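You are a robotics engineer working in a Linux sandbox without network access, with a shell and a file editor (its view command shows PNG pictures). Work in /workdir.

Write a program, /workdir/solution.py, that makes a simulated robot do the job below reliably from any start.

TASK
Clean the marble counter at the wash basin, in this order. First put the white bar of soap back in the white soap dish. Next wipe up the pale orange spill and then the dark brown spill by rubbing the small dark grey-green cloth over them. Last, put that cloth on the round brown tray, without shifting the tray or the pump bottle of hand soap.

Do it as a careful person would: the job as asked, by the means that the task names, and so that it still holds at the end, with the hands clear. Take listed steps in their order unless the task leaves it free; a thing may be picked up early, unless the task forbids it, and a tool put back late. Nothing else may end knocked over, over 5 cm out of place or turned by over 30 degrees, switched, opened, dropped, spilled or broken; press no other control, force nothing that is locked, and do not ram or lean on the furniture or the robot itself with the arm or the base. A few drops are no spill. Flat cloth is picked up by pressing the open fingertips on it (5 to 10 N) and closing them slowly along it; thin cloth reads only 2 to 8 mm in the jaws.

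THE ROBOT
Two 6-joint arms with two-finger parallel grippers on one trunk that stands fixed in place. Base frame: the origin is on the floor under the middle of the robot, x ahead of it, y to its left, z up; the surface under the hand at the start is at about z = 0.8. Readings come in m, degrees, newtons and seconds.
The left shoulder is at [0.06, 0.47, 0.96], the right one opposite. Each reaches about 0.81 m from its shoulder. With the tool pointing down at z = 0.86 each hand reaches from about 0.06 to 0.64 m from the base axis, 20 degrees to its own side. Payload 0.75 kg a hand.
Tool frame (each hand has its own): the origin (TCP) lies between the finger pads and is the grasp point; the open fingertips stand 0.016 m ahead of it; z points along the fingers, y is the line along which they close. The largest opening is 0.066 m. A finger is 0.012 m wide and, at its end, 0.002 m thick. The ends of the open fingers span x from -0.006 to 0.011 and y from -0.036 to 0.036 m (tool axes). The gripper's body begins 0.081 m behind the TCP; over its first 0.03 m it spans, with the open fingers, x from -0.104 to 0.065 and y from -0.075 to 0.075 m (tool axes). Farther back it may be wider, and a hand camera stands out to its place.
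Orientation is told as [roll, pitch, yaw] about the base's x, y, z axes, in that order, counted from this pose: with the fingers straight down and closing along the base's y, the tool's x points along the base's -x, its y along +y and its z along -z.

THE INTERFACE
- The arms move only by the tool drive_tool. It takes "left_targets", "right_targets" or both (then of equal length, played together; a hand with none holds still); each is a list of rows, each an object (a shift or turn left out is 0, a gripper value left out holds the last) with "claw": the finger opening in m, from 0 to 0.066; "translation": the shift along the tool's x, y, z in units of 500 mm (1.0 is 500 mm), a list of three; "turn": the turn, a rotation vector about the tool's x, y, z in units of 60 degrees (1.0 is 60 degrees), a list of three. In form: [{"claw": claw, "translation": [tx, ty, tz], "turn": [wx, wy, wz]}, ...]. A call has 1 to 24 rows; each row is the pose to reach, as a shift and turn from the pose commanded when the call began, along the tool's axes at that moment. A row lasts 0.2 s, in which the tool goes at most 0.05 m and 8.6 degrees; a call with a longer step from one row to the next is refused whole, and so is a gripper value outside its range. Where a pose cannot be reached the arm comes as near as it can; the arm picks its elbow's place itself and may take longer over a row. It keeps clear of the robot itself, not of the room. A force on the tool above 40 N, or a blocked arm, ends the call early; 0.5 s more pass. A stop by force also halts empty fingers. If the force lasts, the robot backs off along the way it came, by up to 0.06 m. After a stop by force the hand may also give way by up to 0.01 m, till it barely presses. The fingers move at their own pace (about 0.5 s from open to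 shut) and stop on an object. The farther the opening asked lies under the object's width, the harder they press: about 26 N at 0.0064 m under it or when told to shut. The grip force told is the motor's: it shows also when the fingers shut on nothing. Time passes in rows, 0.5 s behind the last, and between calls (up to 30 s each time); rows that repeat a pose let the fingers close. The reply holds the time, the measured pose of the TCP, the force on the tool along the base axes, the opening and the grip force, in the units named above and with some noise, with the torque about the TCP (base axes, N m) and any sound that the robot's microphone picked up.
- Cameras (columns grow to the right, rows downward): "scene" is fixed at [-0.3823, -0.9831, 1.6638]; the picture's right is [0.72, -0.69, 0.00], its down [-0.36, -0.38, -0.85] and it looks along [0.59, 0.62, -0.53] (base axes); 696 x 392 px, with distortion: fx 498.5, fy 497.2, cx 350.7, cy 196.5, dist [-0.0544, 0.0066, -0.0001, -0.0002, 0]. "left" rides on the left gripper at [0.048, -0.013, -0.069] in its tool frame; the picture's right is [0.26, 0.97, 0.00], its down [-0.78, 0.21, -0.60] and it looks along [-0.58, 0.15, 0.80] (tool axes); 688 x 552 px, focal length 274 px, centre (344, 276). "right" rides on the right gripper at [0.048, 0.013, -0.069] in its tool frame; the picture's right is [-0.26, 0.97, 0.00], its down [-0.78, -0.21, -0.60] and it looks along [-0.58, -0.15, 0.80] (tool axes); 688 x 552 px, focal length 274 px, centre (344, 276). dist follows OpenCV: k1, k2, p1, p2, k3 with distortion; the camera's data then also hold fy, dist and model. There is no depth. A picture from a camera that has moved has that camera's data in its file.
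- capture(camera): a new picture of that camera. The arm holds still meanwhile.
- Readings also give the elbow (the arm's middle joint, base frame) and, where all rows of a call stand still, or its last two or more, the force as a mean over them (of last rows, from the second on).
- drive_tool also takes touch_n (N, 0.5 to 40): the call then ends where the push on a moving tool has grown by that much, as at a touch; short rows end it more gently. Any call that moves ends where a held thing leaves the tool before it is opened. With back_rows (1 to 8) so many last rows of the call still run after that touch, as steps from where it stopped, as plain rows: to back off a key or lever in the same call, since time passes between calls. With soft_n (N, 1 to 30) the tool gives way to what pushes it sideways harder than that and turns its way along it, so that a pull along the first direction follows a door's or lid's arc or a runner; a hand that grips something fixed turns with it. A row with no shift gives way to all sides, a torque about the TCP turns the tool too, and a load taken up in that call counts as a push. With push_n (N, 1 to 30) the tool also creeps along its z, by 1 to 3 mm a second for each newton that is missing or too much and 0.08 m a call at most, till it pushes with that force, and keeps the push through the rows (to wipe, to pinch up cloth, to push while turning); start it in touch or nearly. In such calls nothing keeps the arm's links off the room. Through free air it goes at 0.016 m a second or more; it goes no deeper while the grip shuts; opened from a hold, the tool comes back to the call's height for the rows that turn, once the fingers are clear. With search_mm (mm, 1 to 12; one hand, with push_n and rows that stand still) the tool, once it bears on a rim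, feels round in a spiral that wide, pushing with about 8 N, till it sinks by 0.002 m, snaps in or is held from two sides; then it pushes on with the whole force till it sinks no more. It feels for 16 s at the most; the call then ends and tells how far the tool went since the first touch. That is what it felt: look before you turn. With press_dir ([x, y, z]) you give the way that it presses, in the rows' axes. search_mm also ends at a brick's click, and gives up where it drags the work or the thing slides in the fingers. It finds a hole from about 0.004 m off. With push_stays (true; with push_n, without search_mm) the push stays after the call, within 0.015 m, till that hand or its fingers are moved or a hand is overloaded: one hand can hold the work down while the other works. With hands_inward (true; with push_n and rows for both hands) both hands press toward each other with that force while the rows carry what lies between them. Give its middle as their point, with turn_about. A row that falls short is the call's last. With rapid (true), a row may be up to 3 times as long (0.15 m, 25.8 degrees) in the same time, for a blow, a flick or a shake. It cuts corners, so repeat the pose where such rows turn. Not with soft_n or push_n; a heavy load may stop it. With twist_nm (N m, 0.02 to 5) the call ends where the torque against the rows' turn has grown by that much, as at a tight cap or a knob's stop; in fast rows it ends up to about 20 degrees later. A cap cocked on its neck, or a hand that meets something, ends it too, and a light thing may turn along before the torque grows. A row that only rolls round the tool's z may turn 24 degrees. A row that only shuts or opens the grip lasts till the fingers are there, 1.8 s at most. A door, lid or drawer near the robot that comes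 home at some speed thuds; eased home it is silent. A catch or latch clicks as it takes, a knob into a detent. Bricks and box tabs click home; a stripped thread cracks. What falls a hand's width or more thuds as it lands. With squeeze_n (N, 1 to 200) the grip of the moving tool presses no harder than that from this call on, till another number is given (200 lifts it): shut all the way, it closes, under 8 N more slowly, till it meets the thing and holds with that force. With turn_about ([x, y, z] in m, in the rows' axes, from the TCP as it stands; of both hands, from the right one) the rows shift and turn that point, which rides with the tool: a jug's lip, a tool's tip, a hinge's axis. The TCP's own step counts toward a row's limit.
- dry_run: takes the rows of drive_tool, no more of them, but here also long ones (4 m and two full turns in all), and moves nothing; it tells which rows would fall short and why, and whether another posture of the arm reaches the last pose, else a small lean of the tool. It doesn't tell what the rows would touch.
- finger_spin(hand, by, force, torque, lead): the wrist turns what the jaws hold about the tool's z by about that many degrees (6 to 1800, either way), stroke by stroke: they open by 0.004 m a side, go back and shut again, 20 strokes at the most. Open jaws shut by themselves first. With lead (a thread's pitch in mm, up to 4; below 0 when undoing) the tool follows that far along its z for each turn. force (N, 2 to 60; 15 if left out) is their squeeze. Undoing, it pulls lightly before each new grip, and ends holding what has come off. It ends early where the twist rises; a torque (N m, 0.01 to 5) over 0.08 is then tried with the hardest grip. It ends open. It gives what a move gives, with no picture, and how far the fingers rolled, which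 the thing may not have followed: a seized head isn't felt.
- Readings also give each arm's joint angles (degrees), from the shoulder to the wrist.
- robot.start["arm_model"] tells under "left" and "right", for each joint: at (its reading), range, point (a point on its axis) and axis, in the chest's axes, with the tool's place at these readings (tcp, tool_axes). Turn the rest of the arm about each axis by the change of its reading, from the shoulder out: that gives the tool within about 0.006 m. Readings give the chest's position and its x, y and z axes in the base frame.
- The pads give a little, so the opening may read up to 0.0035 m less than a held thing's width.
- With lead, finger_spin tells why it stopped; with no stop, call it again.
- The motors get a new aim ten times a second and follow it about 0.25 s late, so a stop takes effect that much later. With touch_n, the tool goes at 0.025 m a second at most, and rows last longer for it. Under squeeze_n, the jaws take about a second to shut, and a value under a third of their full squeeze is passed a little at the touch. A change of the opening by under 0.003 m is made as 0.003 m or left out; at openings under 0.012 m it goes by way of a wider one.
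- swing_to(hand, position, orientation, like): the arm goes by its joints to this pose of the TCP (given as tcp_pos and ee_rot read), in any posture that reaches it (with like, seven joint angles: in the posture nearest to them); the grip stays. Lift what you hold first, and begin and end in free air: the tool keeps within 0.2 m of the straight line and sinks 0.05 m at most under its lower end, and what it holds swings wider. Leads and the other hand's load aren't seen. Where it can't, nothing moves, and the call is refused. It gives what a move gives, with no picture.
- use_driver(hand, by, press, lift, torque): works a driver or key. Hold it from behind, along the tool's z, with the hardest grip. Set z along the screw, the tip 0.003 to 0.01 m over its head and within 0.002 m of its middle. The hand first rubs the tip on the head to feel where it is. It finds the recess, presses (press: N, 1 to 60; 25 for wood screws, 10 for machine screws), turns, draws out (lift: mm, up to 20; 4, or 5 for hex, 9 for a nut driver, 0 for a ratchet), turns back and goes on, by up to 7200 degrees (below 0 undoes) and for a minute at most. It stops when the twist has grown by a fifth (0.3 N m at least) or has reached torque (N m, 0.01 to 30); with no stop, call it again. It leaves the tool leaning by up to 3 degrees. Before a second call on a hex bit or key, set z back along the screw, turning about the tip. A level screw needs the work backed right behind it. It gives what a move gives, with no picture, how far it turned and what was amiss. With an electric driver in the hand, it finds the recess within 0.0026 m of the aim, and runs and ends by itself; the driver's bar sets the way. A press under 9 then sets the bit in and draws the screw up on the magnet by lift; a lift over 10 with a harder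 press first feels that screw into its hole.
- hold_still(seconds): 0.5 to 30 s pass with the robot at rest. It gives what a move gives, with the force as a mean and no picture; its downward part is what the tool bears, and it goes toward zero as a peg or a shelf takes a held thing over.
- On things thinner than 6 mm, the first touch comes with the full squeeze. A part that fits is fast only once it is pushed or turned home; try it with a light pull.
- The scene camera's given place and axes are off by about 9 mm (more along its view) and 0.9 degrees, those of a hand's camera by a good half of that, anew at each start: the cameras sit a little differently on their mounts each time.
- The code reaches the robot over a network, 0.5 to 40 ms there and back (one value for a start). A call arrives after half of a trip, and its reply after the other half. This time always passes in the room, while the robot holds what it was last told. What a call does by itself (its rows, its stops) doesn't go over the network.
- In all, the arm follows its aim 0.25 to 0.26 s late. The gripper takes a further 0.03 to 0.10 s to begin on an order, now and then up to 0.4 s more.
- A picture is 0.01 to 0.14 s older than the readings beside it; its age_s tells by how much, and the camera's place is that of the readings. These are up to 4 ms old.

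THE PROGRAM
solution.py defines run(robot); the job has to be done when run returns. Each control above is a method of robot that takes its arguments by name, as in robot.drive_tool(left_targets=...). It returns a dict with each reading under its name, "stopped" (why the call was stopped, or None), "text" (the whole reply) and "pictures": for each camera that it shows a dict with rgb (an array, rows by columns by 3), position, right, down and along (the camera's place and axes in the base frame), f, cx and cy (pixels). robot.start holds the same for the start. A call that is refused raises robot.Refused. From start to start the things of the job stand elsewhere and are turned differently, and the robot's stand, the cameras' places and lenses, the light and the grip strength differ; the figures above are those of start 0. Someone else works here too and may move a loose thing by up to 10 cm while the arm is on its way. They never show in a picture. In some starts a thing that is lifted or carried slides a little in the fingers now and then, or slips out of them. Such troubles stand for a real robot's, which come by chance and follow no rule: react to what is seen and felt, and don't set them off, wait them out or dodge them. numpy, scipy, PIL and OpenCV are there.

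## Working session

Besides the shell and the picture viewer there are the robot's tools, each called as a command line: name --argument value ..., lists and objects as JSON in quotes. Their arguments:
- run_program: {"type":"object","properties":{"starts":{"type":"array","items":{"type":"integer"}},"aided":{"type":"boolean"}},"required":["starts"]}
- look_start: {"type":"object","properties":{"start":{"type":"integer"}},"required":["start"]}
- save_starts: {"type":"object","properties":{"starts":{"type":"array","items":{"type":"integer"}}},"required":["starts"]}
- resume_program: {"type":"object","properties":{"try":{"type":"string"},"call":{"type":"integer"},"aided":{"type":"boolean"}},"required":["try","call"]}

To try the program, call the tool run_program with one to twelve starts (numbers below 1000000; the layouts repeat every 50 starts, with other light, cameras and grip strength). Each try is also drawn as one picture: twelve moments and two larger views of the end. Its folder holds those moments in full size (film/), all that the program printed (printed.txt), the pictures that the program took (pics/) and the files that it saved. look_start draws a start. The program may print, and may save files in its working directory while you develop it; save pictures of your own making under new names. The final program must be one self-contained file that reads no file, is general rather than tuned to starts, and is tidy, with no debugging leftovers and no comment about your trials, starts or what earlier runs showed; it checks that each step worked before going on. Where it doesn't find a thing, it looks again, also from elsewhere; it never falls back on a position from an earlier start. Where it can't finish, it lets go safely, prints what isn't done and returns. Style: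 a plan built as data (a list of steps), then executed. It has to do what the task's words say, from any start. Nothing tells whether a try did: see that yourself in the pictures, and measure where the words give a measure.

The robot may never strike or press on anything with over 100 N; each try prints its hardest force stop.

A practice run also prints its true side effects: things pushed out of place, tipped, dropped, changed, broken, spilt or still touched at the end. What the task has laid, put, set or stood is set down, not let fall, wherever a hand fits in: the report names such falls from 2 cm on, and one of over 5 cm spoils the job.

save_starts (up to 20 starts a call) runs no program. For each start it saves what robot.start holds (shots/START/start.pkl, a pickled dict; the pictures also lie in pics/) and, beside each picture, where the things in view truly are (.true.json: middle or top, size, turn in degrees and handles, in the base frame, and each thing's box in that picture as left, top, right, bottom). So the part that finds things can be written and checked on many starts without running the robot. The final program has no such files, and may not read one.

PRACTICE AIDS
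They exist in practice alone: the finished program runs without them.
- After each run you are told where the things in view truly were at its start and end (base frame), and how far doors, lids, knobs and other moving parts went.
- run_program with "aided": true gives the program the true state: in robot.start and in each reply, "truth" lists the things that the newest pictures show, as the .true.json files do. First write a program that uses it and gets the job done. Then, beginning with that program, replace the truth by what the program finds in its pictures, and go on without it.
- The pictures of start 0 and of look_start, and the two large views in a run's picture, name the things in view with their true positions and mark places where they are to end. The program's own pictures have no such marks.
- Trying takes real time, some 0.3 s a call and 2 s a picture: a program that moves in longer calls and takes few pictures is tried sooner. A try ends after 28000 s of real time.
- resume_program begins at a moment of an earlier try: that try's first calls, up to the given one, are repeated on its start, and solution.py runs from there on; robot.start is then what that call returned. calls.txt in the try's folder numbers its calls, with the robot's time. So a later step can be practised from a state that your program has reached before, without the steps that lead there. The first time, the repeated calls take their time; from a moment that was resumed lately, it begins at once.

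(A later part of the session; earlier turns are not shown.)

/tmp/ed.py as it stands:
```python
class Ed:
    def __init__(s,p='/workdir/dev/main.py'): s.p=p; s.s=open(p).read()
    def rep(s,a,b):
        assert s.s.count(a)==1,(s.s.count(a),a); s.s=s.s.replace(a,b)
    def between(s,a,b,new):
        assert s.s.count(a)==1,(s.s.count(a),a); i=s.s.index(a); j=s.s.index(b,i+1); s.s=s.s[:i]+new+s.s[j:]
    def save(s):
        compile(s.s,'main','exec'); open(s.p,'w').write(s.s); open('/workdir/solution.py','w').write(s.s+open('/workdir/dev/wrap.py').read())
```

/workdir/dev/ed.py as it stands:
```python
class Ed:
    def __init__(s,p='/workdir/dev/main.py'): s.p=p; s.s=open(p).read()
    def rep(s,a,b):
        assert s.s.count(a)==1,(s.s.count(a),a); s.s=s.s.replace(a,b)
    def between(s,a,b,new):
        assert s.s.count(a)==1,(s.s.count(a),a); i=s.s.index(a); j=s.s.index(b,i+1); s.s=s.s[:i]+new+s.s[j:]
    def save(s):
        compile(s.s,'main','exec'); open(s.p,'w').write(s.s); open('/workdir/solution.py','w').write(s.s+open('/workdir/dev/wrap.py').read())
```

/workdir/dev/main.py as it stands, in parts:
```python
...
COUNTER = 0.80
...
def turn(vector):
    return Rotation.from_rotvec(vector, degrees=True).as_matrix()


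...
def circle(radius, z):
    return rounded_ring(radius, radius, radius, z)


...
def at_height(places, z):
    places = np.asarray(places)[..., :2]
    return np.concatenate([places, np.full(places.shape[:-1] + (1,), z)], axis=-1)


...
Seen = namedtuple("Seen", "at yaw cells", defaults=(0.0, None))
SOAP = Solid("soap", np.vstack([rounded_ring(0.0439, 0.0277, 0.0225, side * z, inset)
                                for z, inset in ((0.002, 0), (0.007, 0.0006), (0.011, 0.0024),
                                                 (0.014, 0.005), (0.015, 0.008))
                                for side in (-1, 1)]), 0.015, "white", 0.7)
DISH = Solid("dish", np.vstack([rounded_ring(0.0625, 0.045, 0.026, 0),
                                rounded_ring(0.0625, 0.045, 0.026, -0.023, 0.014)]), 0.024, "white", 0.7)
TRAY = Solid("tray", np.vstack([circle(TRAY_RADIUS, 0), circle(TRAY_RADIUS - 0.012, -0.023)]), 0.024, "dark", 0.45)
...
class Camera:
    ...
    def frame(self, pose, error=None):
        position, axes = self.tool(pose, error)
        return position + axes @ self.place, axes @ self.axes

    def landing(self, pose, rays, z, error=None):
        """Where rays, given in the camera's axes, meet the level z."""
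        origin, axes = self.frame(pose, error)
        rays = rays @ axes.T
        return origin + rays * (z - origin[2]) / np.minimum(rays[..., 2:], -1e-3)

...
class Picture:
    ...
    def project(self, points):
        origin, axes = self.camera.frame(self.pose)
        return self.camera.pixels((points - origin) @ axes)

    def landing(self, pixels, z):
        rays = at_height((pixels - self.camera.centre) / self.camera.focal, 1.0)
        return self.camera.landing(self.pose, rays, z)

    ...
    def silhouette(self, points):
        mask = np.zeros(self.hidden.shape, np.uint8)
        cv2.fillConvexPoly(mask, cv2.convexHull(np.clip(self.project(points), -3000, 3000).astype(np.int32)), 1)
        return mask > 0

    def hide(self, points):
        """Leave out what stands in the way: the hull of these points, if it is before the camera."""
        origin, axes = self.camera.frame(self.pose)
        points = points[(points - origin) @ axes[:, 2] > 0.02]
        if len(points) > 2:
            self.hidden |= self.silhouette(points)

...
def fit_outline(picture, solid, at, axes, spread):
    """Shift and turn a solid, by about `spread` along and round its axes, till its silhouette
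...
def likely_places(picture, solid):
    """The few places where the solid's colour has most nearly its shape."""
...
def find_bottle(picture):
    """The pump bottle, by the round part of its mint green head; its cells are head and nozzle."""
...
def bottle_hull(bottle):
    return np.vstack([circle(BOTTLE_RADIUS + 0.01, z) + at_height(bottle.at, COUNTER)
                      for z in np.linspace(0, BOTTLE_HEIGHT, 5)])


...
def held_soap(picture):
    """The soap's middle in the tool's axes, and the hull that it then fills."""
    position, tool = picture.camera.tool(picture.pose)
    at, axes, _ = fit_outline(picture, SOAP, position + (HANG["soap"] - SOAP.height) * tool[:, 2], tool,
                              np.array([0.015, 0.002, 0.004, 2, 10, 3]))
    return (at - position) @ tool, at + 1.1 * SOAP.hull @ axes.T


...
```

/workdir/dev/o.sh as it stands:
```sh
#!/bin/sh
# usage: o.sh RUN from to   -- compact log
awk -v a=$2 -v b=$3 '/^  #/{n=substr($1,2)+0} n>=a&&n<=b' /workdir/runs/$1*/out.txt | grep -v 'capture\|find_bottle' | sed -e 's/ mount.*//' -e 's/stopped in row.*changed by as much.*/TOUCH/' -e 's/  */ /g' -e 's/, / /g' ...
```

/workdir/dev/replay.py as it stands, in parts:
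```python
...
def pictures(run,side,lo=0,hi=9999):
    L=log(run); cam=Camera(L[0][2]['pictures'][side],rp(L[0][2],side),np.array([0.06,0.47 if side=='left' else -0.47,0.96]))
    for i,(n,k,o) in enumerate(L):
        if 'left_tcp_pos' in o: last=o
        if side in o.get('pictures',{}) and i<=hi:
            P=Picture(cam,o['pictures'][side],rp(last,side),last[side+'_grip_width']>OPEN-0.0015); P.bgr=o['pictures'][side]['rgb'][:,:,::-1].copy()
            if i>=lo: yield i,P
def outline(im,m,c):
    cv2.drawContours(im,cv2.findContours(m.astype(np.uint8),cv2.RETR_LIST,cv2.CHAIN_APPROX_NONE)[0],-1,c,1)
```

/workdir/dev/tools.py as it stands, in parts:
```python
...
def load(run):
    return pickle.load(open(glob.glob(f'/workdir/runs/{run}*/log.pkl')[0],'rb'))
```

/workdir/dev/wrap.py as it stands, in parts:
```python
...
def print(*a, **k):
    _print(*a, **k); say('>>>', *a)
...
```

```bash
cd /workdir; dev/o.sh 014_start18 14 100; cat dev/replay.py
```

```text
 find_solid dish None
 #15 t17.9 drive r 6 [0.4151 -0.3401 1.0916] [-0.1 14.6 20.2] F [-18.0 -5.4 -11.2] w 0.066 
 find_solid dish None
 #17 t19.9 drive r 4 [0.3582 -0.4167 1.0865] [0.1 15.5 9.9] F [15.5 3.6 7.4] w 0.066 
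 find_solid dish None
 #19 t22.2 drive r 6 [0.4734 -0.2784 1.092] [-0.1 -4.7 24.7] F [-17.8 -9.0 -9.2] w 0.066 
 find_solid dish [ 0.5987 -0.5819 0.824 ] 75.6 err [ 0.2 0. -0.9 -1.1 0.1 0.2]
 #21 t25.6 drive r 12 [0.5861 -0.5757 0.9944] [-4.9 -2.2 75.0] F [-10.9 2.8 -1.1] w 0.066 
 find_solid dish [ 0.5992 -0.5647 0.824 ] 75.3 err [-0.1 0. -2. 0.1 -0.3 -0. ]
 #23 t26.9 drive r 3 [0.5984 -0.5644 0.9347] [-1.5 -0.3 73.4] F [0.6 -0.4 4.0] w 0.066 
 find_solid dish [ 0.5988 -0.5621 0.824 ] 76.6 err [-0. -0.2 -2.2 0.5 -0.1 0.1]
 #25 t28.3 drive r 3 [0.6002 -0.5625 0.8857] [-0.1 0.9 74.1] F [5.5 -1.4 6.4] w 0.066 
 find_solid dish [ 0.5983 -0.561 0.824 ] 77.1 err [ 0. -0.4 -2.3 0.6 0.2 0.1]
 #27 t30.6 drive r 8 [0.5212 -0.5489 1.0728] [2.6 1.2 74.1] F [-3.1 0.9 -10.1] w 0.066 
 #28 t33.9 drive r 14 [0.5162 -0.5501 1.0784] [0.4 -3.4 -9.7] F [22.5 -3.6 8.7] w 0.066 
 find_solid soap None
 soap_on_dish None
 #30 t36.0 drive r 5 [0.3602 -0.523 1.0858] [0.5 15.3 -10.1] F [14.9 -3.0 5.0] w 0.066 
 find_solid soap [ 0.4342 -0.5024 0.815 ] 2.1 err [ 0. -0.4 -2.3 0.6 0.2 0.1]
 #32 t37.9 drive r 5 [0.4286 -0.5011 0.9836] [-0.8 -0.8 -0.6] F [3.0 -2.2 6.7] w 0.066 
 find_solid soap [ 0.4326 -0.4987 0.815 ] 2.8 err [ 0.2 -0.2 -2.7 0.9 0.4 0.4]
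 #34 t39.4 drive r 3 [0.4349 -0.4986 0.904] [-0.8 0.1 0.2] F [3.1 -0.5 7.0] w 0.066 
 find_solid soap [ 0.4321 -0.4975 0.815 ] 3.3 err [ 0.2 -0.2 -3. 1.1 0.5 0.9]
 #36 t40.6 drive r 2 [0.4329 -0.4981 0.8633] [-1.1 -0.7 0.7] F [3.1 -0.2 6.4] w 0.066 
 find_solid soap [ 0.4327 -0.4971 0.815 ] 4.0 err [ 0.2 -0.2 -3. 1.2 0.5 1.3]
 #38 t41.8 drive r 2 [0.4331 -0.4966 0.8496] [-1.0 -0.1 0.8] F [2.0 -0.1 6.1] w 0.066 
 #39 t43.5 drive r 6 {touch_n: 6} [0.4331 -0.496 0.8221] [-1.0 -0.1 0.9] F [4.4 -0.5 5.3] w 0.066 
 #40 t44.8 drive r 3 [0.4332 -0.4961 0.8218] [-1.1 -0.2 1.0] F [0.5 -1.3 5.3] w 0.0532 
 #41 t46.5 drive r 3 [0.4255 -0.4962 0.8902] [-1.0 2.0 0.8] F [-1.0 0.5 -0.4] w 0.0 stopped in row 3 (right hand): the held thing left the tool; the commanded pose is now the measured one
>>> put the soap in the soap dish: the soap has left the right hand
 #42 t48.0 drive r 3 [0.4256 -0.4963 0.8902] [-1.0 2.0 0.9] F [-2.1 0.9 -1.2] w 0.0656 
 #43 t50.0 drive r 7 [0.4264 -0.4963 1.0802] [-1.0 3.4 0.6] F [-0.4 -1.1 -8.2] w 0.0656 
 #44 t51.3 drive r 4 [0.3347 -0.4898 1.0891] [-0.3 -9.5 -3.7] F [11.9 -0.5 8.1] w 0.0656 
 find_solid soap [ 0.4294 -0.4972 0.815 ] 2.5 err [ 0.1 -0.4 -2.8 1.3 0. 2.7]
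 #46 t53.4 drive r 5 [0.424 -0.498 0.9735] [-1.1 0.1 -0.9] F [-14.3 0.7 -3.2] w 0.0656 
 find_solid soap [ 0.4246 -0.4964 0.815 ] 3.2 err [ 0.2 -0.4 -2.9 1.3 0.1 1.8]
 #48 t54.9 drive r 3 [0.43 -0.4964 0.9063] [-1.0 -0.5 -0.1] F [2.7 -0.6 7.3] w 0.0656 
 find_solid soap [ 0.4229 -0.4957 0.815 ] 3.2 err [ 0.3 -0.3 -3.1 1.3 0.4 1.2]
 #50 t56.1 drive r 2 [0.4246 -0.4953 0.8632] [-0.9 -0.2 0.2] F [3.4 -0.7 6.0] w 0.0656 
 find_solid soap [ 0.4232 -0.4956 0.815 ] 3.7 err [ 0.3 -0.1 -3.2 1.4 0.6 1.5]
 #52 t57.4 drive r 2 [0.423 -0.4954 0.8499] [-1.3 -0.5 0.6] F [4.4 0.2 6.0] w 0.0656 
 #53 t59.1 drive r 6 {touch_n: 6} [0.423 -0.4953 0.8228] [-1.2 -0.3 0.8] F [3.9 -0.2 6.2] w 0.0656 
 #54 t60.4 drive r 3 [0.4227 -0.4957 0.8222] [-1.3 -0.2 0.8] F [-5.7 0.3 6.5] w 0.0532 
 #55 t61.5 drive r 3 [0.4159 -0.4956 0.8896] [-1.2 2.3 0.9] F [-1.4 0.9 -10.2] w 0.0532 
 #56 t64.6 drive r 13 [0.4811 -0.5029 0.901] [0.0 0.1 76.9] F [-15.9 1.8 -3.1] w 0.0528 
 held_soap [-0.0031 -0.0006 0.0146] (400 3)
 find_solid dish None
 #58 t66.4 drive r 5 [0.4404 -0.5037 0.9722] [0.8 0.2 77.0] F [16.0 -0.5 -0.7] w 0.0528 
 held_soap [-0.0029 -0.0007 0.0145] (400 3)
 find_solid dish None
 #60 t68.3 drive r 5 [0.4247 -0.4972 0.9056] [-0.7 0.0 76.9] F [2.1 -0.9 5.4] w 0.0528 
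>>> put the soap in the soap dish: the soap dish isnt where it was seen
 #61 t72.7 drive r 18 {touch_n: 6} [0.4258 -0.4948 0.822] [-0.8 1.2 74.3] F [-2.4 0.8 -1.5] w 0.0528 TOUCH
 #62 t74.0 drive r 3 [0.4258 -0.4946 0.8221] [-0.8 1.1 74.4] F [-2.6 2.1 -1.1] w 0.066 
 #63 t76.3 drive r 9 [0.4229 -0.4952 1.0798] [0.5 1.4 74.3] F [-0.8 1.1 -8.8] w 0.066 
 #64 t79.7 drive r 14 [0.3597 -0.5247 1.0856] [0.4 14.6 -9.2] F [15.8 -2.3 4.9] w 0.066 
 find_solid dish [ 0.5976 -0.5595 0.824 ] 77.6 err [ 0.2 -0.2 -3.1 1.3 0.6 2.1]
 #66 t84.0 drive r 17 [0.5836 -0.5558 1.0029] [-5.2 0.7 73.8] F [1.7 -0.4 5.7] w 0.066 
 find_solid dish [ 0.5986 -0.5593 0.824 ] 77.8 err [ 0.1 -0.2 -3.1 1.3 0.6 2.3]
 #68 t85.6 drive r 3 [0.597 -0.5586 0.9286] [-1.0 1.6 75.0] F [-27.1 4.4 -4.5] w 0.066 
 find_solid dish [ 0.5987 -0.5594 0.824 ] 77.7 err [ 0.1 -0.2 -3.1 1.3 0.6 2.4]
 #70 t87.0 drive r 3 [0.6019 -0.559 0.8877] [-1.5 1.4 74.7] F [6.7 0.0 6.9] w 0.066 
 find_solid dish [ 0.5984 -0.5598 0.824 ] 77.8 err [ 0.1 -0.2 -3.1 1.3 0.5 2.6]
 #72 t89.3 drive r 8 [0.5264 -0.5472 1.0737] [1.0 1.7 74.4] F [-2.0 0.6 -9.2] w 0.066 
 #73 t92.5 drive r 13 [0.3252 -0.4922 1.0878] [-0.1 -10.4 -3.5] F [10.9 -1.4 7.4] w 0.066 
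 find_solid soap [ 0.4259 -0.4955 0.815 ] 76.2 err [ 0.1 -0.2 -3.1 1.3 0.5 2.5]
 #75 t96.6 drive r 16 [0.4259 -0.4939 0.9798] [-1.4 0.9 72.9] F [3.3 -0.8 6.5] w 0.066 
 find_solid soap [ 0.4252 -0.4951 0.815 ] 76.2 err [ 0.1 0.2 -3.1 1.2 0.1 2.2]
 #77 t98.2 drive r 3 [0.4286 -0.4938 0.902] [-0.4 1.0 73.0] F [2.2 -0.4 5.9] w 0.066 
 find_solid soap [ 0.4248 -0.4945 0.815 ] 76.3 err [ 0.1 0.3 -3.1 1.2 0.1 1.6]
 #79 t99.4 drive r 2 [0.4264 -0.494 0.8626] [-0.4 1.0 73.2] F [3.7 0.8 5.9] w 0.066 
 find_solid soap [ 0.4243 -0.4944 0.815 ] 76.7 err [ 0.1 0.2 -3.1 1.2 0.1 0.7]
 #81 t100.7 drive r 2 [0.4252 -0.4944 0.8508] [-0.5 0.9 73.7] F [3.6 1.8 5.8] w 0.066 
 #82 t102.4 drive r 6 {touch_n: 6} [0.4237 -0.495 0.8234] [0.3 0.7 73.5] F [3.3 -0.3 5.5] w 0.066 
 #83 t103.7 drive r 3 [0.424 -0.4951 0.8226] [0.0 0.6 73.5] F [7.7 -0.6 7.0] w 0.0536 
 #84 t104.8 drive r 3 [0.4159 -0.4945 0.8901] [2.2 1.2 73.5] F [-2.3 0.7 -10.6] w 0.0536 
 #85 t106.4 drive r 5 [0.484 -0.5043 0.9024] [-0.7 0.1 78.0] F [-16.4 2.5 -3.4] w 0.0528 
 held_soap [-0.004 -0.0007 0.0147] (400 3)
 find_solid dish None
 #87 t108.2 drive r 5 [0.4421 -0.5058 0.9734] [0.1 0.0 78.0] F [16.4 -0.6 -1.5] w 0.0528 
 held_soap [-0.0037 -0.0011 0.0136] (400 3)
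 find_solid dish None
 #89 t110.0 drive r 5 [0.429 -0.4966 0.9055] [-1.3 -0.2 78.1] F [3.1 -0.3 5.9] w 0.0528 
>>> put the soap in the soap dish: the soap dish isnt where it was seen
 #90 t114.5 drive r 18 {touch_n: 6} [0.4269 -0.4938 0.8226] [-0.4 0.8 74.8] F [-2.4 -0.3 -0.6] w 0.0532 TOUCH
 #91 t115.9 drive r 3 [0.4258 -0.4939 0.8225] [0.0 0.8 74.8] F [-0.2 -0.2 -1.6] w 0.066 
 #92 t118.2 drive r 9 [0.4212 -0.4935 1.0793] [1.4 1.2 74.8] F [-0.8 0.7 -9.1] w 0.066 
 #93 t121.5 drive r 14 [0.3604 -0.525 1.0848] [0.3 14.7 -9.2] F [14.6 -1.7 4.0] w 0.066 
 find_solid dish [ 0.5973 -0.5604 0.824 ] 77.7 err [ 0. 0.2 -3.1 1.1 0.1 1. ]
 #95 t126.2 drive r 17 [0.5815 -0.5565 1.0039] [-4.7 0.1 74.2] F [-5.1 0.8 2.7] w 0.066 
 find_solid dish [ 0.5989 -0.561 0.824 ] 77.9 err [ 0. 0.1 -3.1 1.1 0.2 1.1]
 #97 t127.7 drive r 3 [0.5973 -0.5596 0.9299] [-0.8 1.0 74.8] F [-23.8 3.4 -3.0] w 0.066 
 find_solid dish [ 0.5986 -0.5609 0.824 ] 77.6 err [ 0. 0.1 -3.1 1.1 0.2 1.2]
 #99 t129.2 drive r 3 [0.6033 -0.5608 0.8872] [-1.2 0.9 74.9] F [5.0 -0.3 6.5] w 0.066 
 find_solid dish [ 0.5987 -0.5611 0.824 ] 77.7 err [-0. 0.1 -3.1 1.1 0.2 1.3]
"""Offline helpers: rebuild Pictures from a run's log."""
import sys; sys.path.insert(0,'/workdir/dev')
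import importlib, main
from main import *
import pickle, glob
from tools import sheet, label
np.set_printoptions(precision=4,suppress=True,linewidth=200)
def rp(o,h): return pose_of(o[h+'_tcp_pos'],Rotation.from_euler('xyz',o[h+'_ee_rot'],degrees=True).as_matrix()@DOWN)
def log(run):
    L=pickle.load(open(glob.glob(f'/workdir/runs/{run}*/log.pkl')[0],'rb'))
    for n,k,o in L:
        for c in o.get('pictures',{}).values():
            if c['rgb'].ndim<3: c['rgb']=cv2.imdecode(c['rgb'],1)
    return L
def pictures(run,side,lo=0,hi=9999):
    L=log(run); cam=Camera(L[0][2]['pictures'][side],rp(L[0][2],side),np.array([0.06,0.47 if side=='left' else -0.47,0.96]))
    for i,(n,k,o) in enumerate(L):
        if 'left_tcp_pos' in o: last=o
        if side in o.get('pictures',{}) and i<=hi:
            P=Picture(cam,o['pictures'][side],rp(last,side),last[side+'_grip_width']>OPEN-0.0015); P.bgr=o['pictures'][side]['rgb'][:,:,::-1].copy()
            if i>=lo: yield i,P
def outline(im,m,c):
    cv2.drawContours(im,cv2.findContours(m.astype(np.uint8),cv2.RETR_LIST,cv2.CHAIN_APPROX_NONE)[0],-1,c,1)
```

```bash
cd /workdir/dev; cat > /tmp/v.py <<'EOF'
from replay import *
ims=[]
for i,P in pictures('014_start18','right',56,89):
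    if i in (57,59,86,88):
        im=P.bgr.copy(); outline(im,P.white,(0,0,255)); outline(im,P.hidden,(0,255,0))
        pts=P.project(np.array([0.5987,-0.561,0.824])+DISH.hull@turn([0,0,77]).T)
        for p in pts.astype(int): cv2.circle(im,tuple(p),1,(255,0,0),-1)
        ims.append(im)
cv2.imwrite('/workdir/viz/a.png',np.vstack([np.hstack(ims[:2]),np.hstack(ims[2:])]))
EOF
PYTHONPATH=/workdir/dev ./py /tmp/v.py
```

```text
Traceback (most recent call last):
  File "/tmp/v.py", line 1, in <module>
    from replay import *
  File "/workdir/dev/replay.py", line 3, in <module>
    import importlib, main
  File "/workdir/dev/main.py", line 15, in <module>
    import cv2
ModuleNotFoundError: No module named 'cv2'
```

View /workdir/viz/a.png

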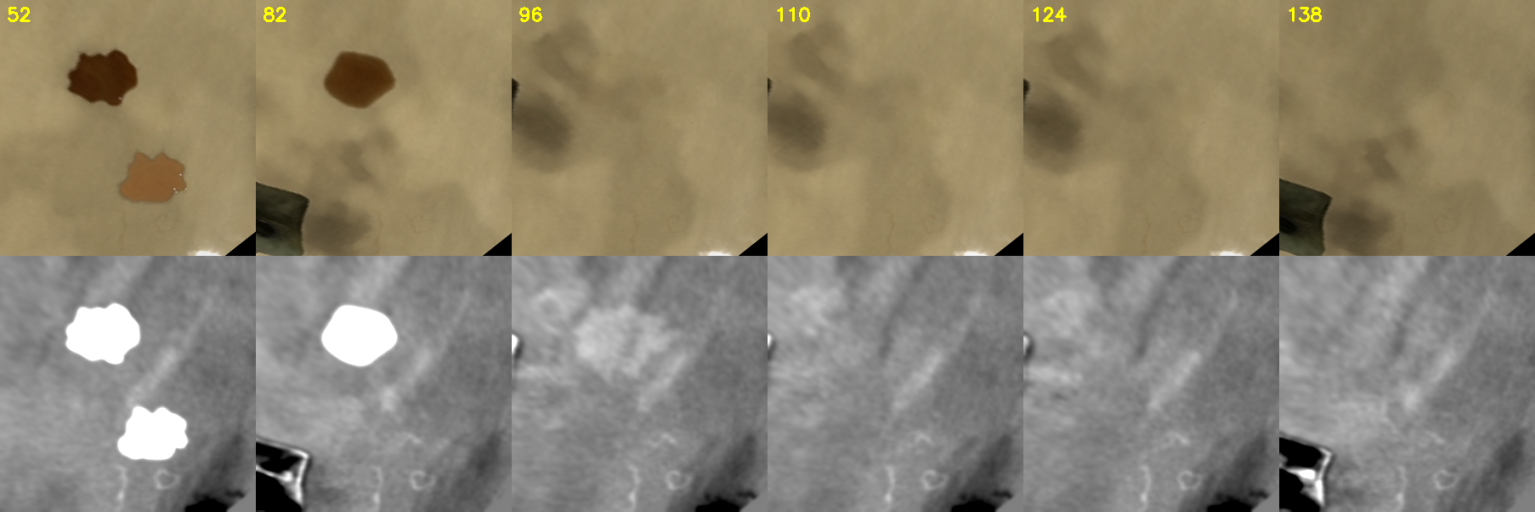

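```bash
cd /workdir/dev; cat py; cp /tmp/v.py ./v.py; ./py v.py
```

```text
#!/bin/sh
cd /workdir; PYTHONPATH=/workdir/dev:$PYTHONPATH exec python "$@"
python3.13: can't open file '/workdir/v.py': [Errno 2] No such file or directory
```

View /workdir/viz/a.png

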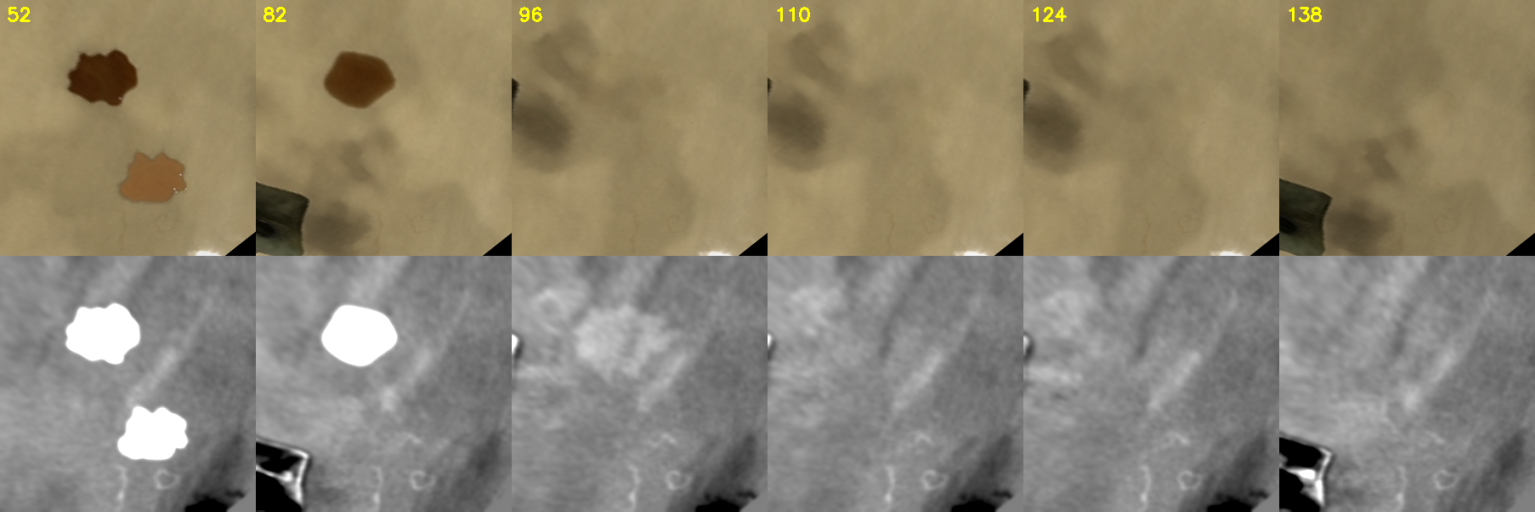

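```bash
cd /workdir; rm dev/v.py; dev/py /tmp/v.py && echo ok
```

```text
ok
```

View /workdir/viz/a.png

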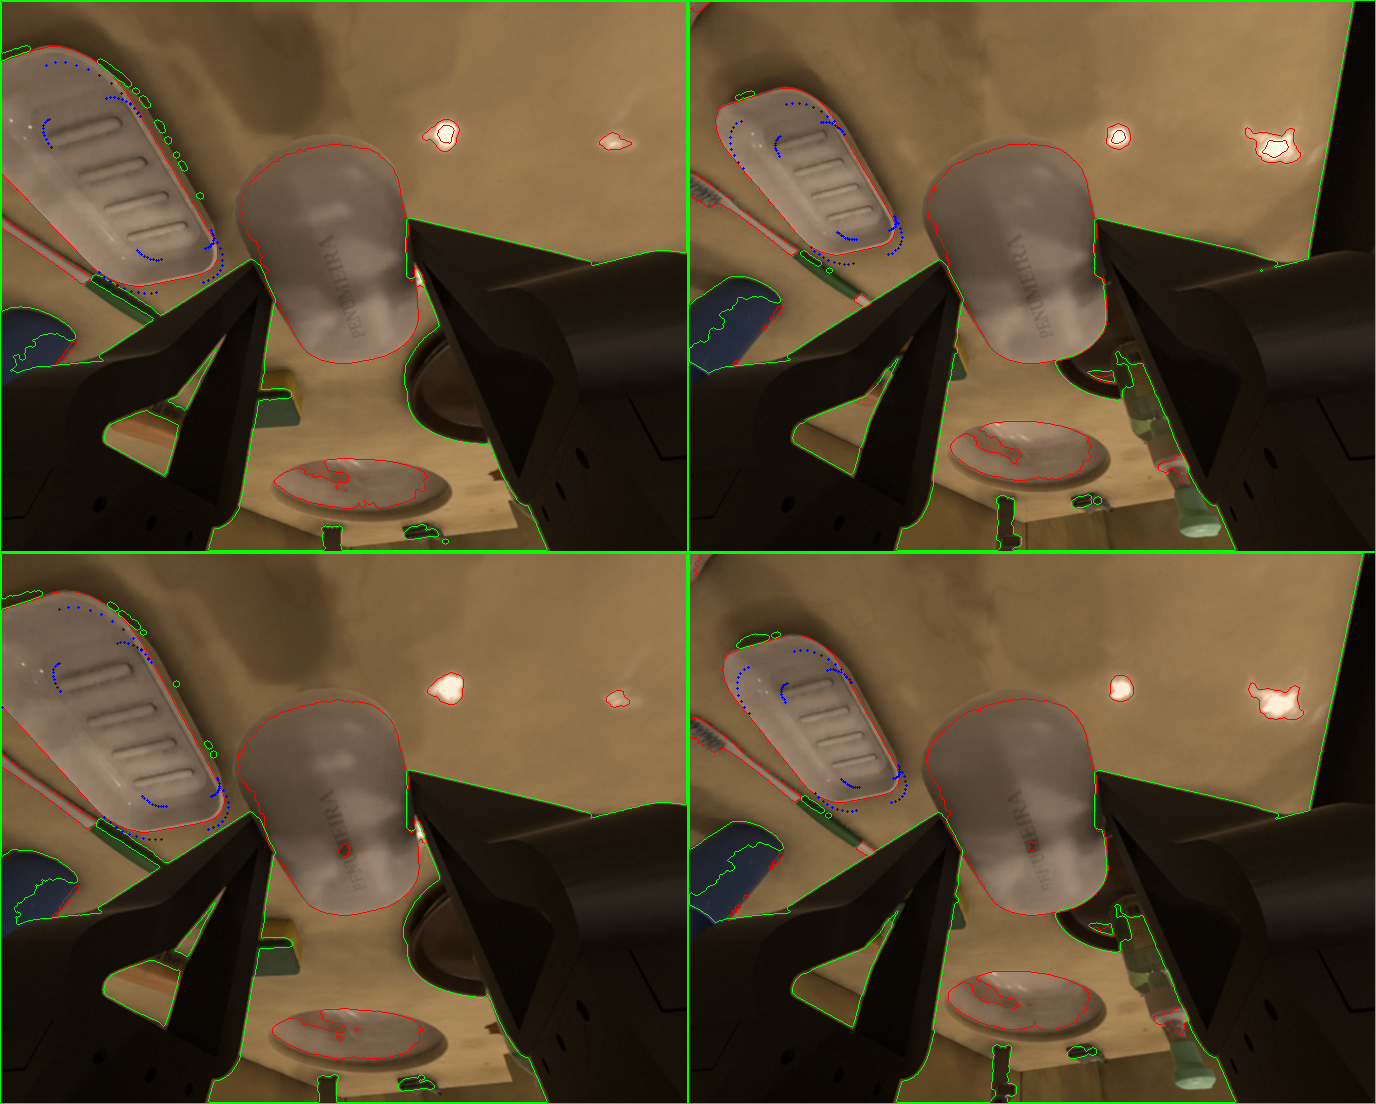

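```bash
cd /workdir; cat dev/again.py; cat > /tmp/v.py <<'EOF'
from replay import *
def diag(picture, solid, guess, needed):
    z = COUNTER + solid.height
    at, axes, matched = fit_outline(picture, solid, guess.at, turn([0, 0, guess.yaw]),
                                    np.array([0.03, 0.03, 0.008 if needed > 0.4 else 0.001, 1, 1, 15]))
    view = picture.camera.frame(picture.pose)[0] - at_height(at, z)
    shape = picture.silhouette(at + solid.hull @ axes.T)
    gaps = ndimage.distance_transform_edt(~shape) * norm(view) / picture.camera.focal[0]
    ring = (gaps > 0.008) & (gaps < 0.02) & ~picture.hidden
    hue=(np.abs(picture.red) < 0.07) & (np.abs(picture.blue) < 0.08)
    print('   ',at, 'matched %.2f dz %.4f/%.4f slope %.2f ring %.2f hue %.2f nonwhite %.2f'%(matched, at[2]-z, 0.005+0.12*view[2], norm(view[:2])/view[2], (picture.marble | picture.glare)[ring].mean(), hue[ring].mean(), 1-picture.white[ring].mean()), np.percentile(picture.light[ring],[10,50,90]), np.percentile(picture.red[ring],[10,50,90]), np.percentile(picture.blue[ring],[10,50,90]))
for i,P in pictures('014_start18','right',56,89):
    if i in (57,59,86,88):
        P.camera.error=np.array([0.3,-0.1,-3.2,1.4,0.6,0.0015])
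        m,hull=held_soap(P); P.hide(hull)
        print(i)
        for g in likely_places(P,DISH): diag(P,DISH,g,0.7)
        diag(P,DISH,Seen(np.array([0.5987,-0.561,0.824]),77),0.3)
EOF
dev/py /tmp/v.py
```

```text
"""Run the program against a run's logged replies (open loop)."""
from replay import *
class End(Exception): pass
class Fake:
    class Refused(Exception): pass
    def __init__(s,run,hi=9999): s.L=log(run); s.start=s.L[0][2]; s.n=0; s.hi=hi
    def __getattr__(s,name):
        def f(**kw):
            s.n+=1
            if s.n>=len(s.L) or s.n>s.hi or s.L[s.n][0]!=name: raise End((s.n,name))
            return s.L[s.n][2]
        return f
def again(run,hi=9999,hook=None):
    r=Fake(run,hi); main.ROBOT=r
    try: main.run(r)
    except End as e: print('end',e)
57
    [ 0.6008 -0.5588  0.8232] matched 0.65 dz -0.0008/0.0232 slope 0.96 ring 0.28 hue 0.69 nonwhite 0.93 [-0.7707 -0.533  -0.0731] [-0.065   0.0069  0.0344] [-0.1085 -0.0256  0.0366]
    [ 0.6008 -0.5588  0.8233] matched 0.65 dz -0.0007/0.0232 slope 0.96 ring 0.28 hue 0.69 nonwhite 0.93 [-0.7707 -0.5331 -0.0731] [-0.0651  0.0069  0.0344] [-0.1085 -0.0256  0.0366]
59
    [ 0.6006 -0.5584  0.8237] matched 0.92 dz -0.0003/0.0318 slope 0.83 ring 0.59 hue 0.80 nonwhite 0.97 [-0.6882 -0.3083 -0.0448] [-0.013   0.0024  0.0314] [-0.0977 -0.0118  0.0116]
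    [ 0.6005 -0.5584  0.8238] matched 0.92 dz -0.0002/0.0318 slope 0.83 ring 0.59 hue 0.80 nonwhite 0.97 [-0.6882 -0.3082 -0.0448] [-0.013   0.0024  0.0314] [-0.0977 -0.0118  0.0116]
86
    [ 0.6002 -0.5585  0.8238] matched 0.69 dz -0.0002/0.0234 slope 0.93 ring 0.27 hue 0.69 nonwhite 0.93 [-0.7749 -0.5379 -0.0728] [-0.0643  0.0078  0.0337] [-0.1103 -0.0279  0.0374]
    [ 0.6002 -0.5585  0.8238] matched 0.69 dz -0.0002/0.0234 slope 0.93 ring 0.27 hue 0.69 nonwhite 0.93 [-0.7748 -0.5379 -0.0728] [-0.0643  0.0078  0.0337] [-0.1102 -0.0279  0.0374]
88
    [ 0.6006 -0.5586  0.8241] matched 0.88 dz 0.0001/0.0319 slope 0.82 ring 0.59 hue 0.80 nonwhite 0.97 [-0.6933 -0.3135 -0.0488] [-0.0129  0.0028  0.0306] [-0.1022 -0.0115  0.0117]
    [ 0.6007 -0.5586  0.8241] matched 0.88 dz 0.0001/0.0319 slope 0.82 ring 0.59 hue 0.80 nonwhite 0.97 [-0.6936 -0.3133 -0.0488] [-0.0129  0.0028  0.0306] [-0.1027 -0.0115  0.0117]
```

```bash
cd /workdir; ls runs/014_start2 runs | head -80; nproc; cat runs/014_start2/printed.txt | head -20
```

```text
runs:
002_start0
003_start1
004_start1
005_start6
005_start8
006_start0
007_start0
008_start0
009_start1
009_start10
009_start2
009_start3
009_start4
009_start5
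009_start7
009_start9
010_start0
010_start11
010_start13
010_start19
010_start3
010_start7
011_start1
011_start10
011_start11
011_start15
011_start19
011_start3
011_start6
011_start7
012_start11
013_start19
013_start4
013_start5
013_start8
014_start12
014_start14
014_start16
014_start17
014_start18
014_start2
014_start4
014_start5
014_start50
014_start69
014_start8
014_start9

runs/014_start2:
calls.txt
film
film.png
log.pkl
out.txt
pics
printed.txt
solution.py
2
put the soap in the soap dish: the soap has left the right hand
The job is done.
```

```bash
cd /workdir; cat > dev/rings.py <<'EOF'
from replay import *
import sys, os
def diag(picture, solid, guess, needed):
    z = COUNTER + solid.height
    at, axes, matched = fit_outline(picture, solid, guess.at, turn([0, 0, guess.yaw]),
                                    np.array([0.03, 0.03, 0.008 if needed > 0.4 else 0.001, 1, 1, 15]))
    view = picture.camera.frame(picture.pose)[0] - at_height(at, z)
    if matched < 0.3 or abs(at[2] - z) > 0.005 + 0.12 * view[2] or norm(view[:2]) > 1.3 * view[2]: return
    shape = picture.silhouette(at + solid.hull @ axes.T)
    gaps = ndimage.distance_transform_edt(~shape) * norm(view) / picture.camera.focal[0]
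    ring = (gaps > 0.008) & (gaps < 0.02) & ~picture.hidden
    if not ring.any(): return
    P=picture
    shade=(np.abs(P.red) < 0.07) & (P.blue < 0.08)&(P.blue>-0.08+0.1*np.minimum(P.light,0))&(P.light>-0.95)
    return np.r_[picture.landing(picture.project(at), z)[:2],matched,(P.marble|P.glare)[ring].mean(),(shade|P.glare)[ring].mean(), view[2]]
out=[]
for run in sys.argv[1:]:
    for i,P in pictures(run,'right',0,110):
        b=find_bottle(P)
        if b: P.hide(bottle_hull(b))
        for s in (SOAP,DISH,TRAY):
            for g in likely_places(P,s):
                r=diag(P,s,g,s.needed)
                if r is not None: out.append((run,i,s.name,r))
    pickle.dump(out,open(f'/tmp/rings_{sys.argv[1]}.pkl','wb'))
EOF
(OMP_NUM_THREADS=1 dev/py dev/rings.py 014_start2/ 014_start4 014_start5/ 014_start8 014_start9 014_start12 2>&1 | tail -3) 
ls /tmp/rings*
```

```text
    L=pickle.load(open(glob.glob(f'/workdir/runs/{run}*/log.pkl')[0],'rb'))
                       ~~~~~~~~~~~~~~~~~~~~~~~~~~~~~~~~~~~~~~~~~~^^^
IndexError: list index out of rangels: cannot access '/tmp/rings*': No such file or directory
```

```bash
cd /workdir; sed -i "s#    L=pickle.load(open(glob.glob(f'/workdir/runs/{run}\*/log.pkl')\[0\],'rb'))#    L=pickle.load(open(sorted(glob.glob(f'/workdir/runs/{run}*/log.pkl'),key=len)[0],'rb'))#" dev/replay.py; grep -n "pickle.load" dev/replay.py
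export OMP_NUM_THREADS=1; (dev/py dev/rings.py 014_start2 014_start4 014_start5 014_start8 014_start9 014_start12 011_start1 011_start3 011_start6 011_start7 > /tmp/r1.txt 2>&1 &  dev/py dev/rings.py 014_start14 014_start16 014_start17 014_start18 014_start50 014_start69 011_start10 011_start11 011_start15 011_start19 > /tmp/r2.txt 2>&1; wait); tail -3 /tmp/r1.txt /tmp/r2.txt; ls /tmp/rings*
```

```text
10:    L=pickle.load(open(sorted(glob.glob(f'/workdir/runs/{run}*/log.pkl'),key=len)[0],'rb'))
/tmp/rings_014_start14.pkl
/tmp/rings_014_start2.pkltail: option used in invalid context -- 3
```

```bash
cd /workdir; cat /tmp/r1.txt /tmp/r2.txt | tail -5; cat > /tmp/v.py <<'EOF'
import pickle,glob,numpy as np
np.set_printoptions(precision=2,suppress=True,linewidth=200)
R=sum((pickle.load(open(f,'rb')) for f in glob.glob('/tmp/rings_*.pkl')),[])
print(len(R))
need={'soap':.7,'dish':.7,'tray':.45}
for n in need:
    A=[r for r in R if r[2]==n]
    ok=[r for r in A if r[3][2]>=need[n]]
    print(n,len(A),len(ok),'old ring pct',np.percentile([r[3][3] for r in ok],[1,5,10,25,50]),'new',np.percentile([r[3][4] for r in ok],[1,5,10,25,50]))
    for r in ok:
        if r[3][3]<0.68: print('   ',r[0],r[1],r[3])
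EOF
dev/py /tmp/v.py
```

```text
1112
soap 607 236 old ring pct [0.4  0.43 0.45 0.81 0.95] new [0.4  0.43 0.45 0.98 1.  ]
    014_start17 37 [ 0.36 -0.49  1.    0.66  0.91  0.12]
    014_start18 22 [ 0.43 -0.49  0.88  0.66  0.99  0.25]
    014_start18 67 [ 0.42 -0.49  0.97  0.67  0.91  0.26]
    014_start18 96 [ 0.42 -0.49  0.97  0.66  0.92  0.26]
    014_start50 18 [ 0.36 -0.57  0.79  0.6   0.87  0.24]
    014_start50 52 [ 0.58 -0.16  0.81  0.46  0.46  0.3 ]
    014_start50 52 [ 0.58 -0.16  0.71  0.44  0.44  0.3 ]
    014_start50 85 [ 0.58 -0.15  0.82  0.46  0.46  0.3 ]
    014_start50 85 [ 0.58 -0.16  0.72  0.43  0.43  0.3 ]
    014_start50 102 [ 0.58 -0.16  0.87  0.45  0.45  0.3 ]
    014_start50 102 [ 0.58 -0.16  0.74  0.44  0.44  0.3 ]
    014_start69 14 [ 0.33 -0.22  0.71  0.02  0.03  0.36]
    014_start69 54 [ 0.57 -0.26  0.86  0.45  0.45  0.3 ]
    011_start10 12 [ 0.41 -0.38  1.03  0.66  1.    0.38]
    011_start10 48 [ 0.59 -0.1   0.84  0.41  0.41  0.3 ]
    011_start10 78 [ 0.59 -0.1   0.79  0.4   0.4   0.3 ]
    011_start11 82 [ 0.66 -0.12  0.82  0.4   0.4   0.3 ]
    011_start11 105 [ 0.66 -0.12  0.81  0.4   0.4   0.3 ]
    011_start15 81 [ 0.65 -0.19  0.76  0.46  0.46  0.3 ]
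    011_start15 81 [ 0.65 -0.19  0.74  0.43  0.44  0.3 ]
    014_start4 14 [ 0.43 -0.52  0.98  0.63  1.    0.4 ]
    014_start4 52 [ 0.63 -0.2   0.83  0.45  0.45  0.31]
    014_start4 85 [ 0.63 -0.2   0.79  0.44  0.44  0.31]
    014_start4 102 [ 0.63 -0.2   0.82  0.45  0.45  0.31]
    014_start9 56 [ 0.59 -0.23  0.81  0.42  0.42  0.31]
    014_start9 89 [ 0.59 -0.23  0.78  0.42  0.43  0.31]
    014_start9 106 [ 0.59 -0.23  0.77  0.43  0.43  0.31]
    011_start3 20 [ 0.36 -0.43  0.87  0.67  0.94  0.24]
    011_start3 54 [ 0.59 -0.19  0.74  0.46  0.46  0.3 ]
    011_start3 84 [ 0.59 -0.19  0.8   0.46  0.46  0.3 ]
    011_start3 98 [ 0.59 -0.19  0.78  0.46  0.46  0.3 ]
    011_start3 107 [ 0.59 -0.19  0.81  0.46  0.46  0.3 ]
    011_start6 58 [ 0.59 -0.2   0.86  0.41  0.41  0.3 ]
    011_start6 87 [ 0.59 -0.2   0.85  0.41  0.41  0.3 ]
    011_start6 101 [ 0.59 -0.2   0.86  0.41  0.41  0.3 ]
    011_start6 110 [ 0.59 -0.2   0.88  0.42  0.42  0.3 ]
    011_start7 60 [ 0.55 -0.24  0.75  0.42  0.42  0.3 ]
    011_start7 88 [ 0.55 -0.24  0.82  0.43  0.43  0.3 ]
    011_start7 102 [ 0.55 -0.24  0.82  0.44  0.44  0.3 ]
dish 396 215 old ring pct [0.59 0.67 0.73 0.82 0.91] new [0.84 0.86 0.9  0.95 1.  ]
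    014_start18 59 [ 0.6  -0.57  0.92  0.59  0.93  0.22]
    014_start18 76 [ 0.6  -0.57  0.95  0.59  0.9   0.23]
    014_start18 88 [ 0.6  -0.57  0.88  0.59  0.93  0.22]
    014_start18 105 [ 0.6  -0.57  0.95  0.59  0.9   0.23]
    014_start2 52 [ 0.52 -0.5   0.74  0.61  0.91  0.15]
    014_start4 18 [ 0.62 -0.5   0.87  0.66  1.    0.35]
    014_start4 41 [ 0.59 -0.47  0.78  0.67  1.    0.15]
    014_start5 22 [ 0.66 -0.48  1.03  0.66  0.9   0.18]
    014_start5 24 [ 0.66 -0.48  0.89  0.65  0.87  0.13]
    014_start8 14 [ 0.53 -0.52  0.88  0.66  0.99  0.34]
    014_start8 43 [ 0.54 -0.53  0.88  0.64  0.85  0.21]
    011_start1 107 [ 0.59 -0.47  0.96  0.68  0.83  0.37]
    011_start3 41 [ 0.54 -0.52  0.81  0.64  1.    0.15]
tray 109 96 old ring pct [0.59 0.85 0.87 0.93 0.99] new [0.75 0.86 0.96 0.99 1.  ]
    011_start19 30 [ 0.4  -0.31  0.51  0.59  0.75  0.33]
    011_start19 32 [ 0.4  -0.31  0.5   0.59  0.74  0.33]
```

```bash
cd /workdir; cat > /tmp/e1.py <<'EOF'
from ed import Ed
e=Ed()
e.rep('''        self.marble = (np.abs(red) < 0.07) & (np.abs(blue) < 0.08) & (light > -0.42)
''','''        self.marble = (np.abs(red) < 0.07) & (blue < 0.08) & (blue > 0.1 * np.minimum(light, 0) - 0.08) & (light > -0.95)
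''')
e.save()
EOF
dev/py /tmp/e1.py; dev/o.sh 014_start5/ 14 90 2>/dev/null | head -120
```

```text
(no output)
```

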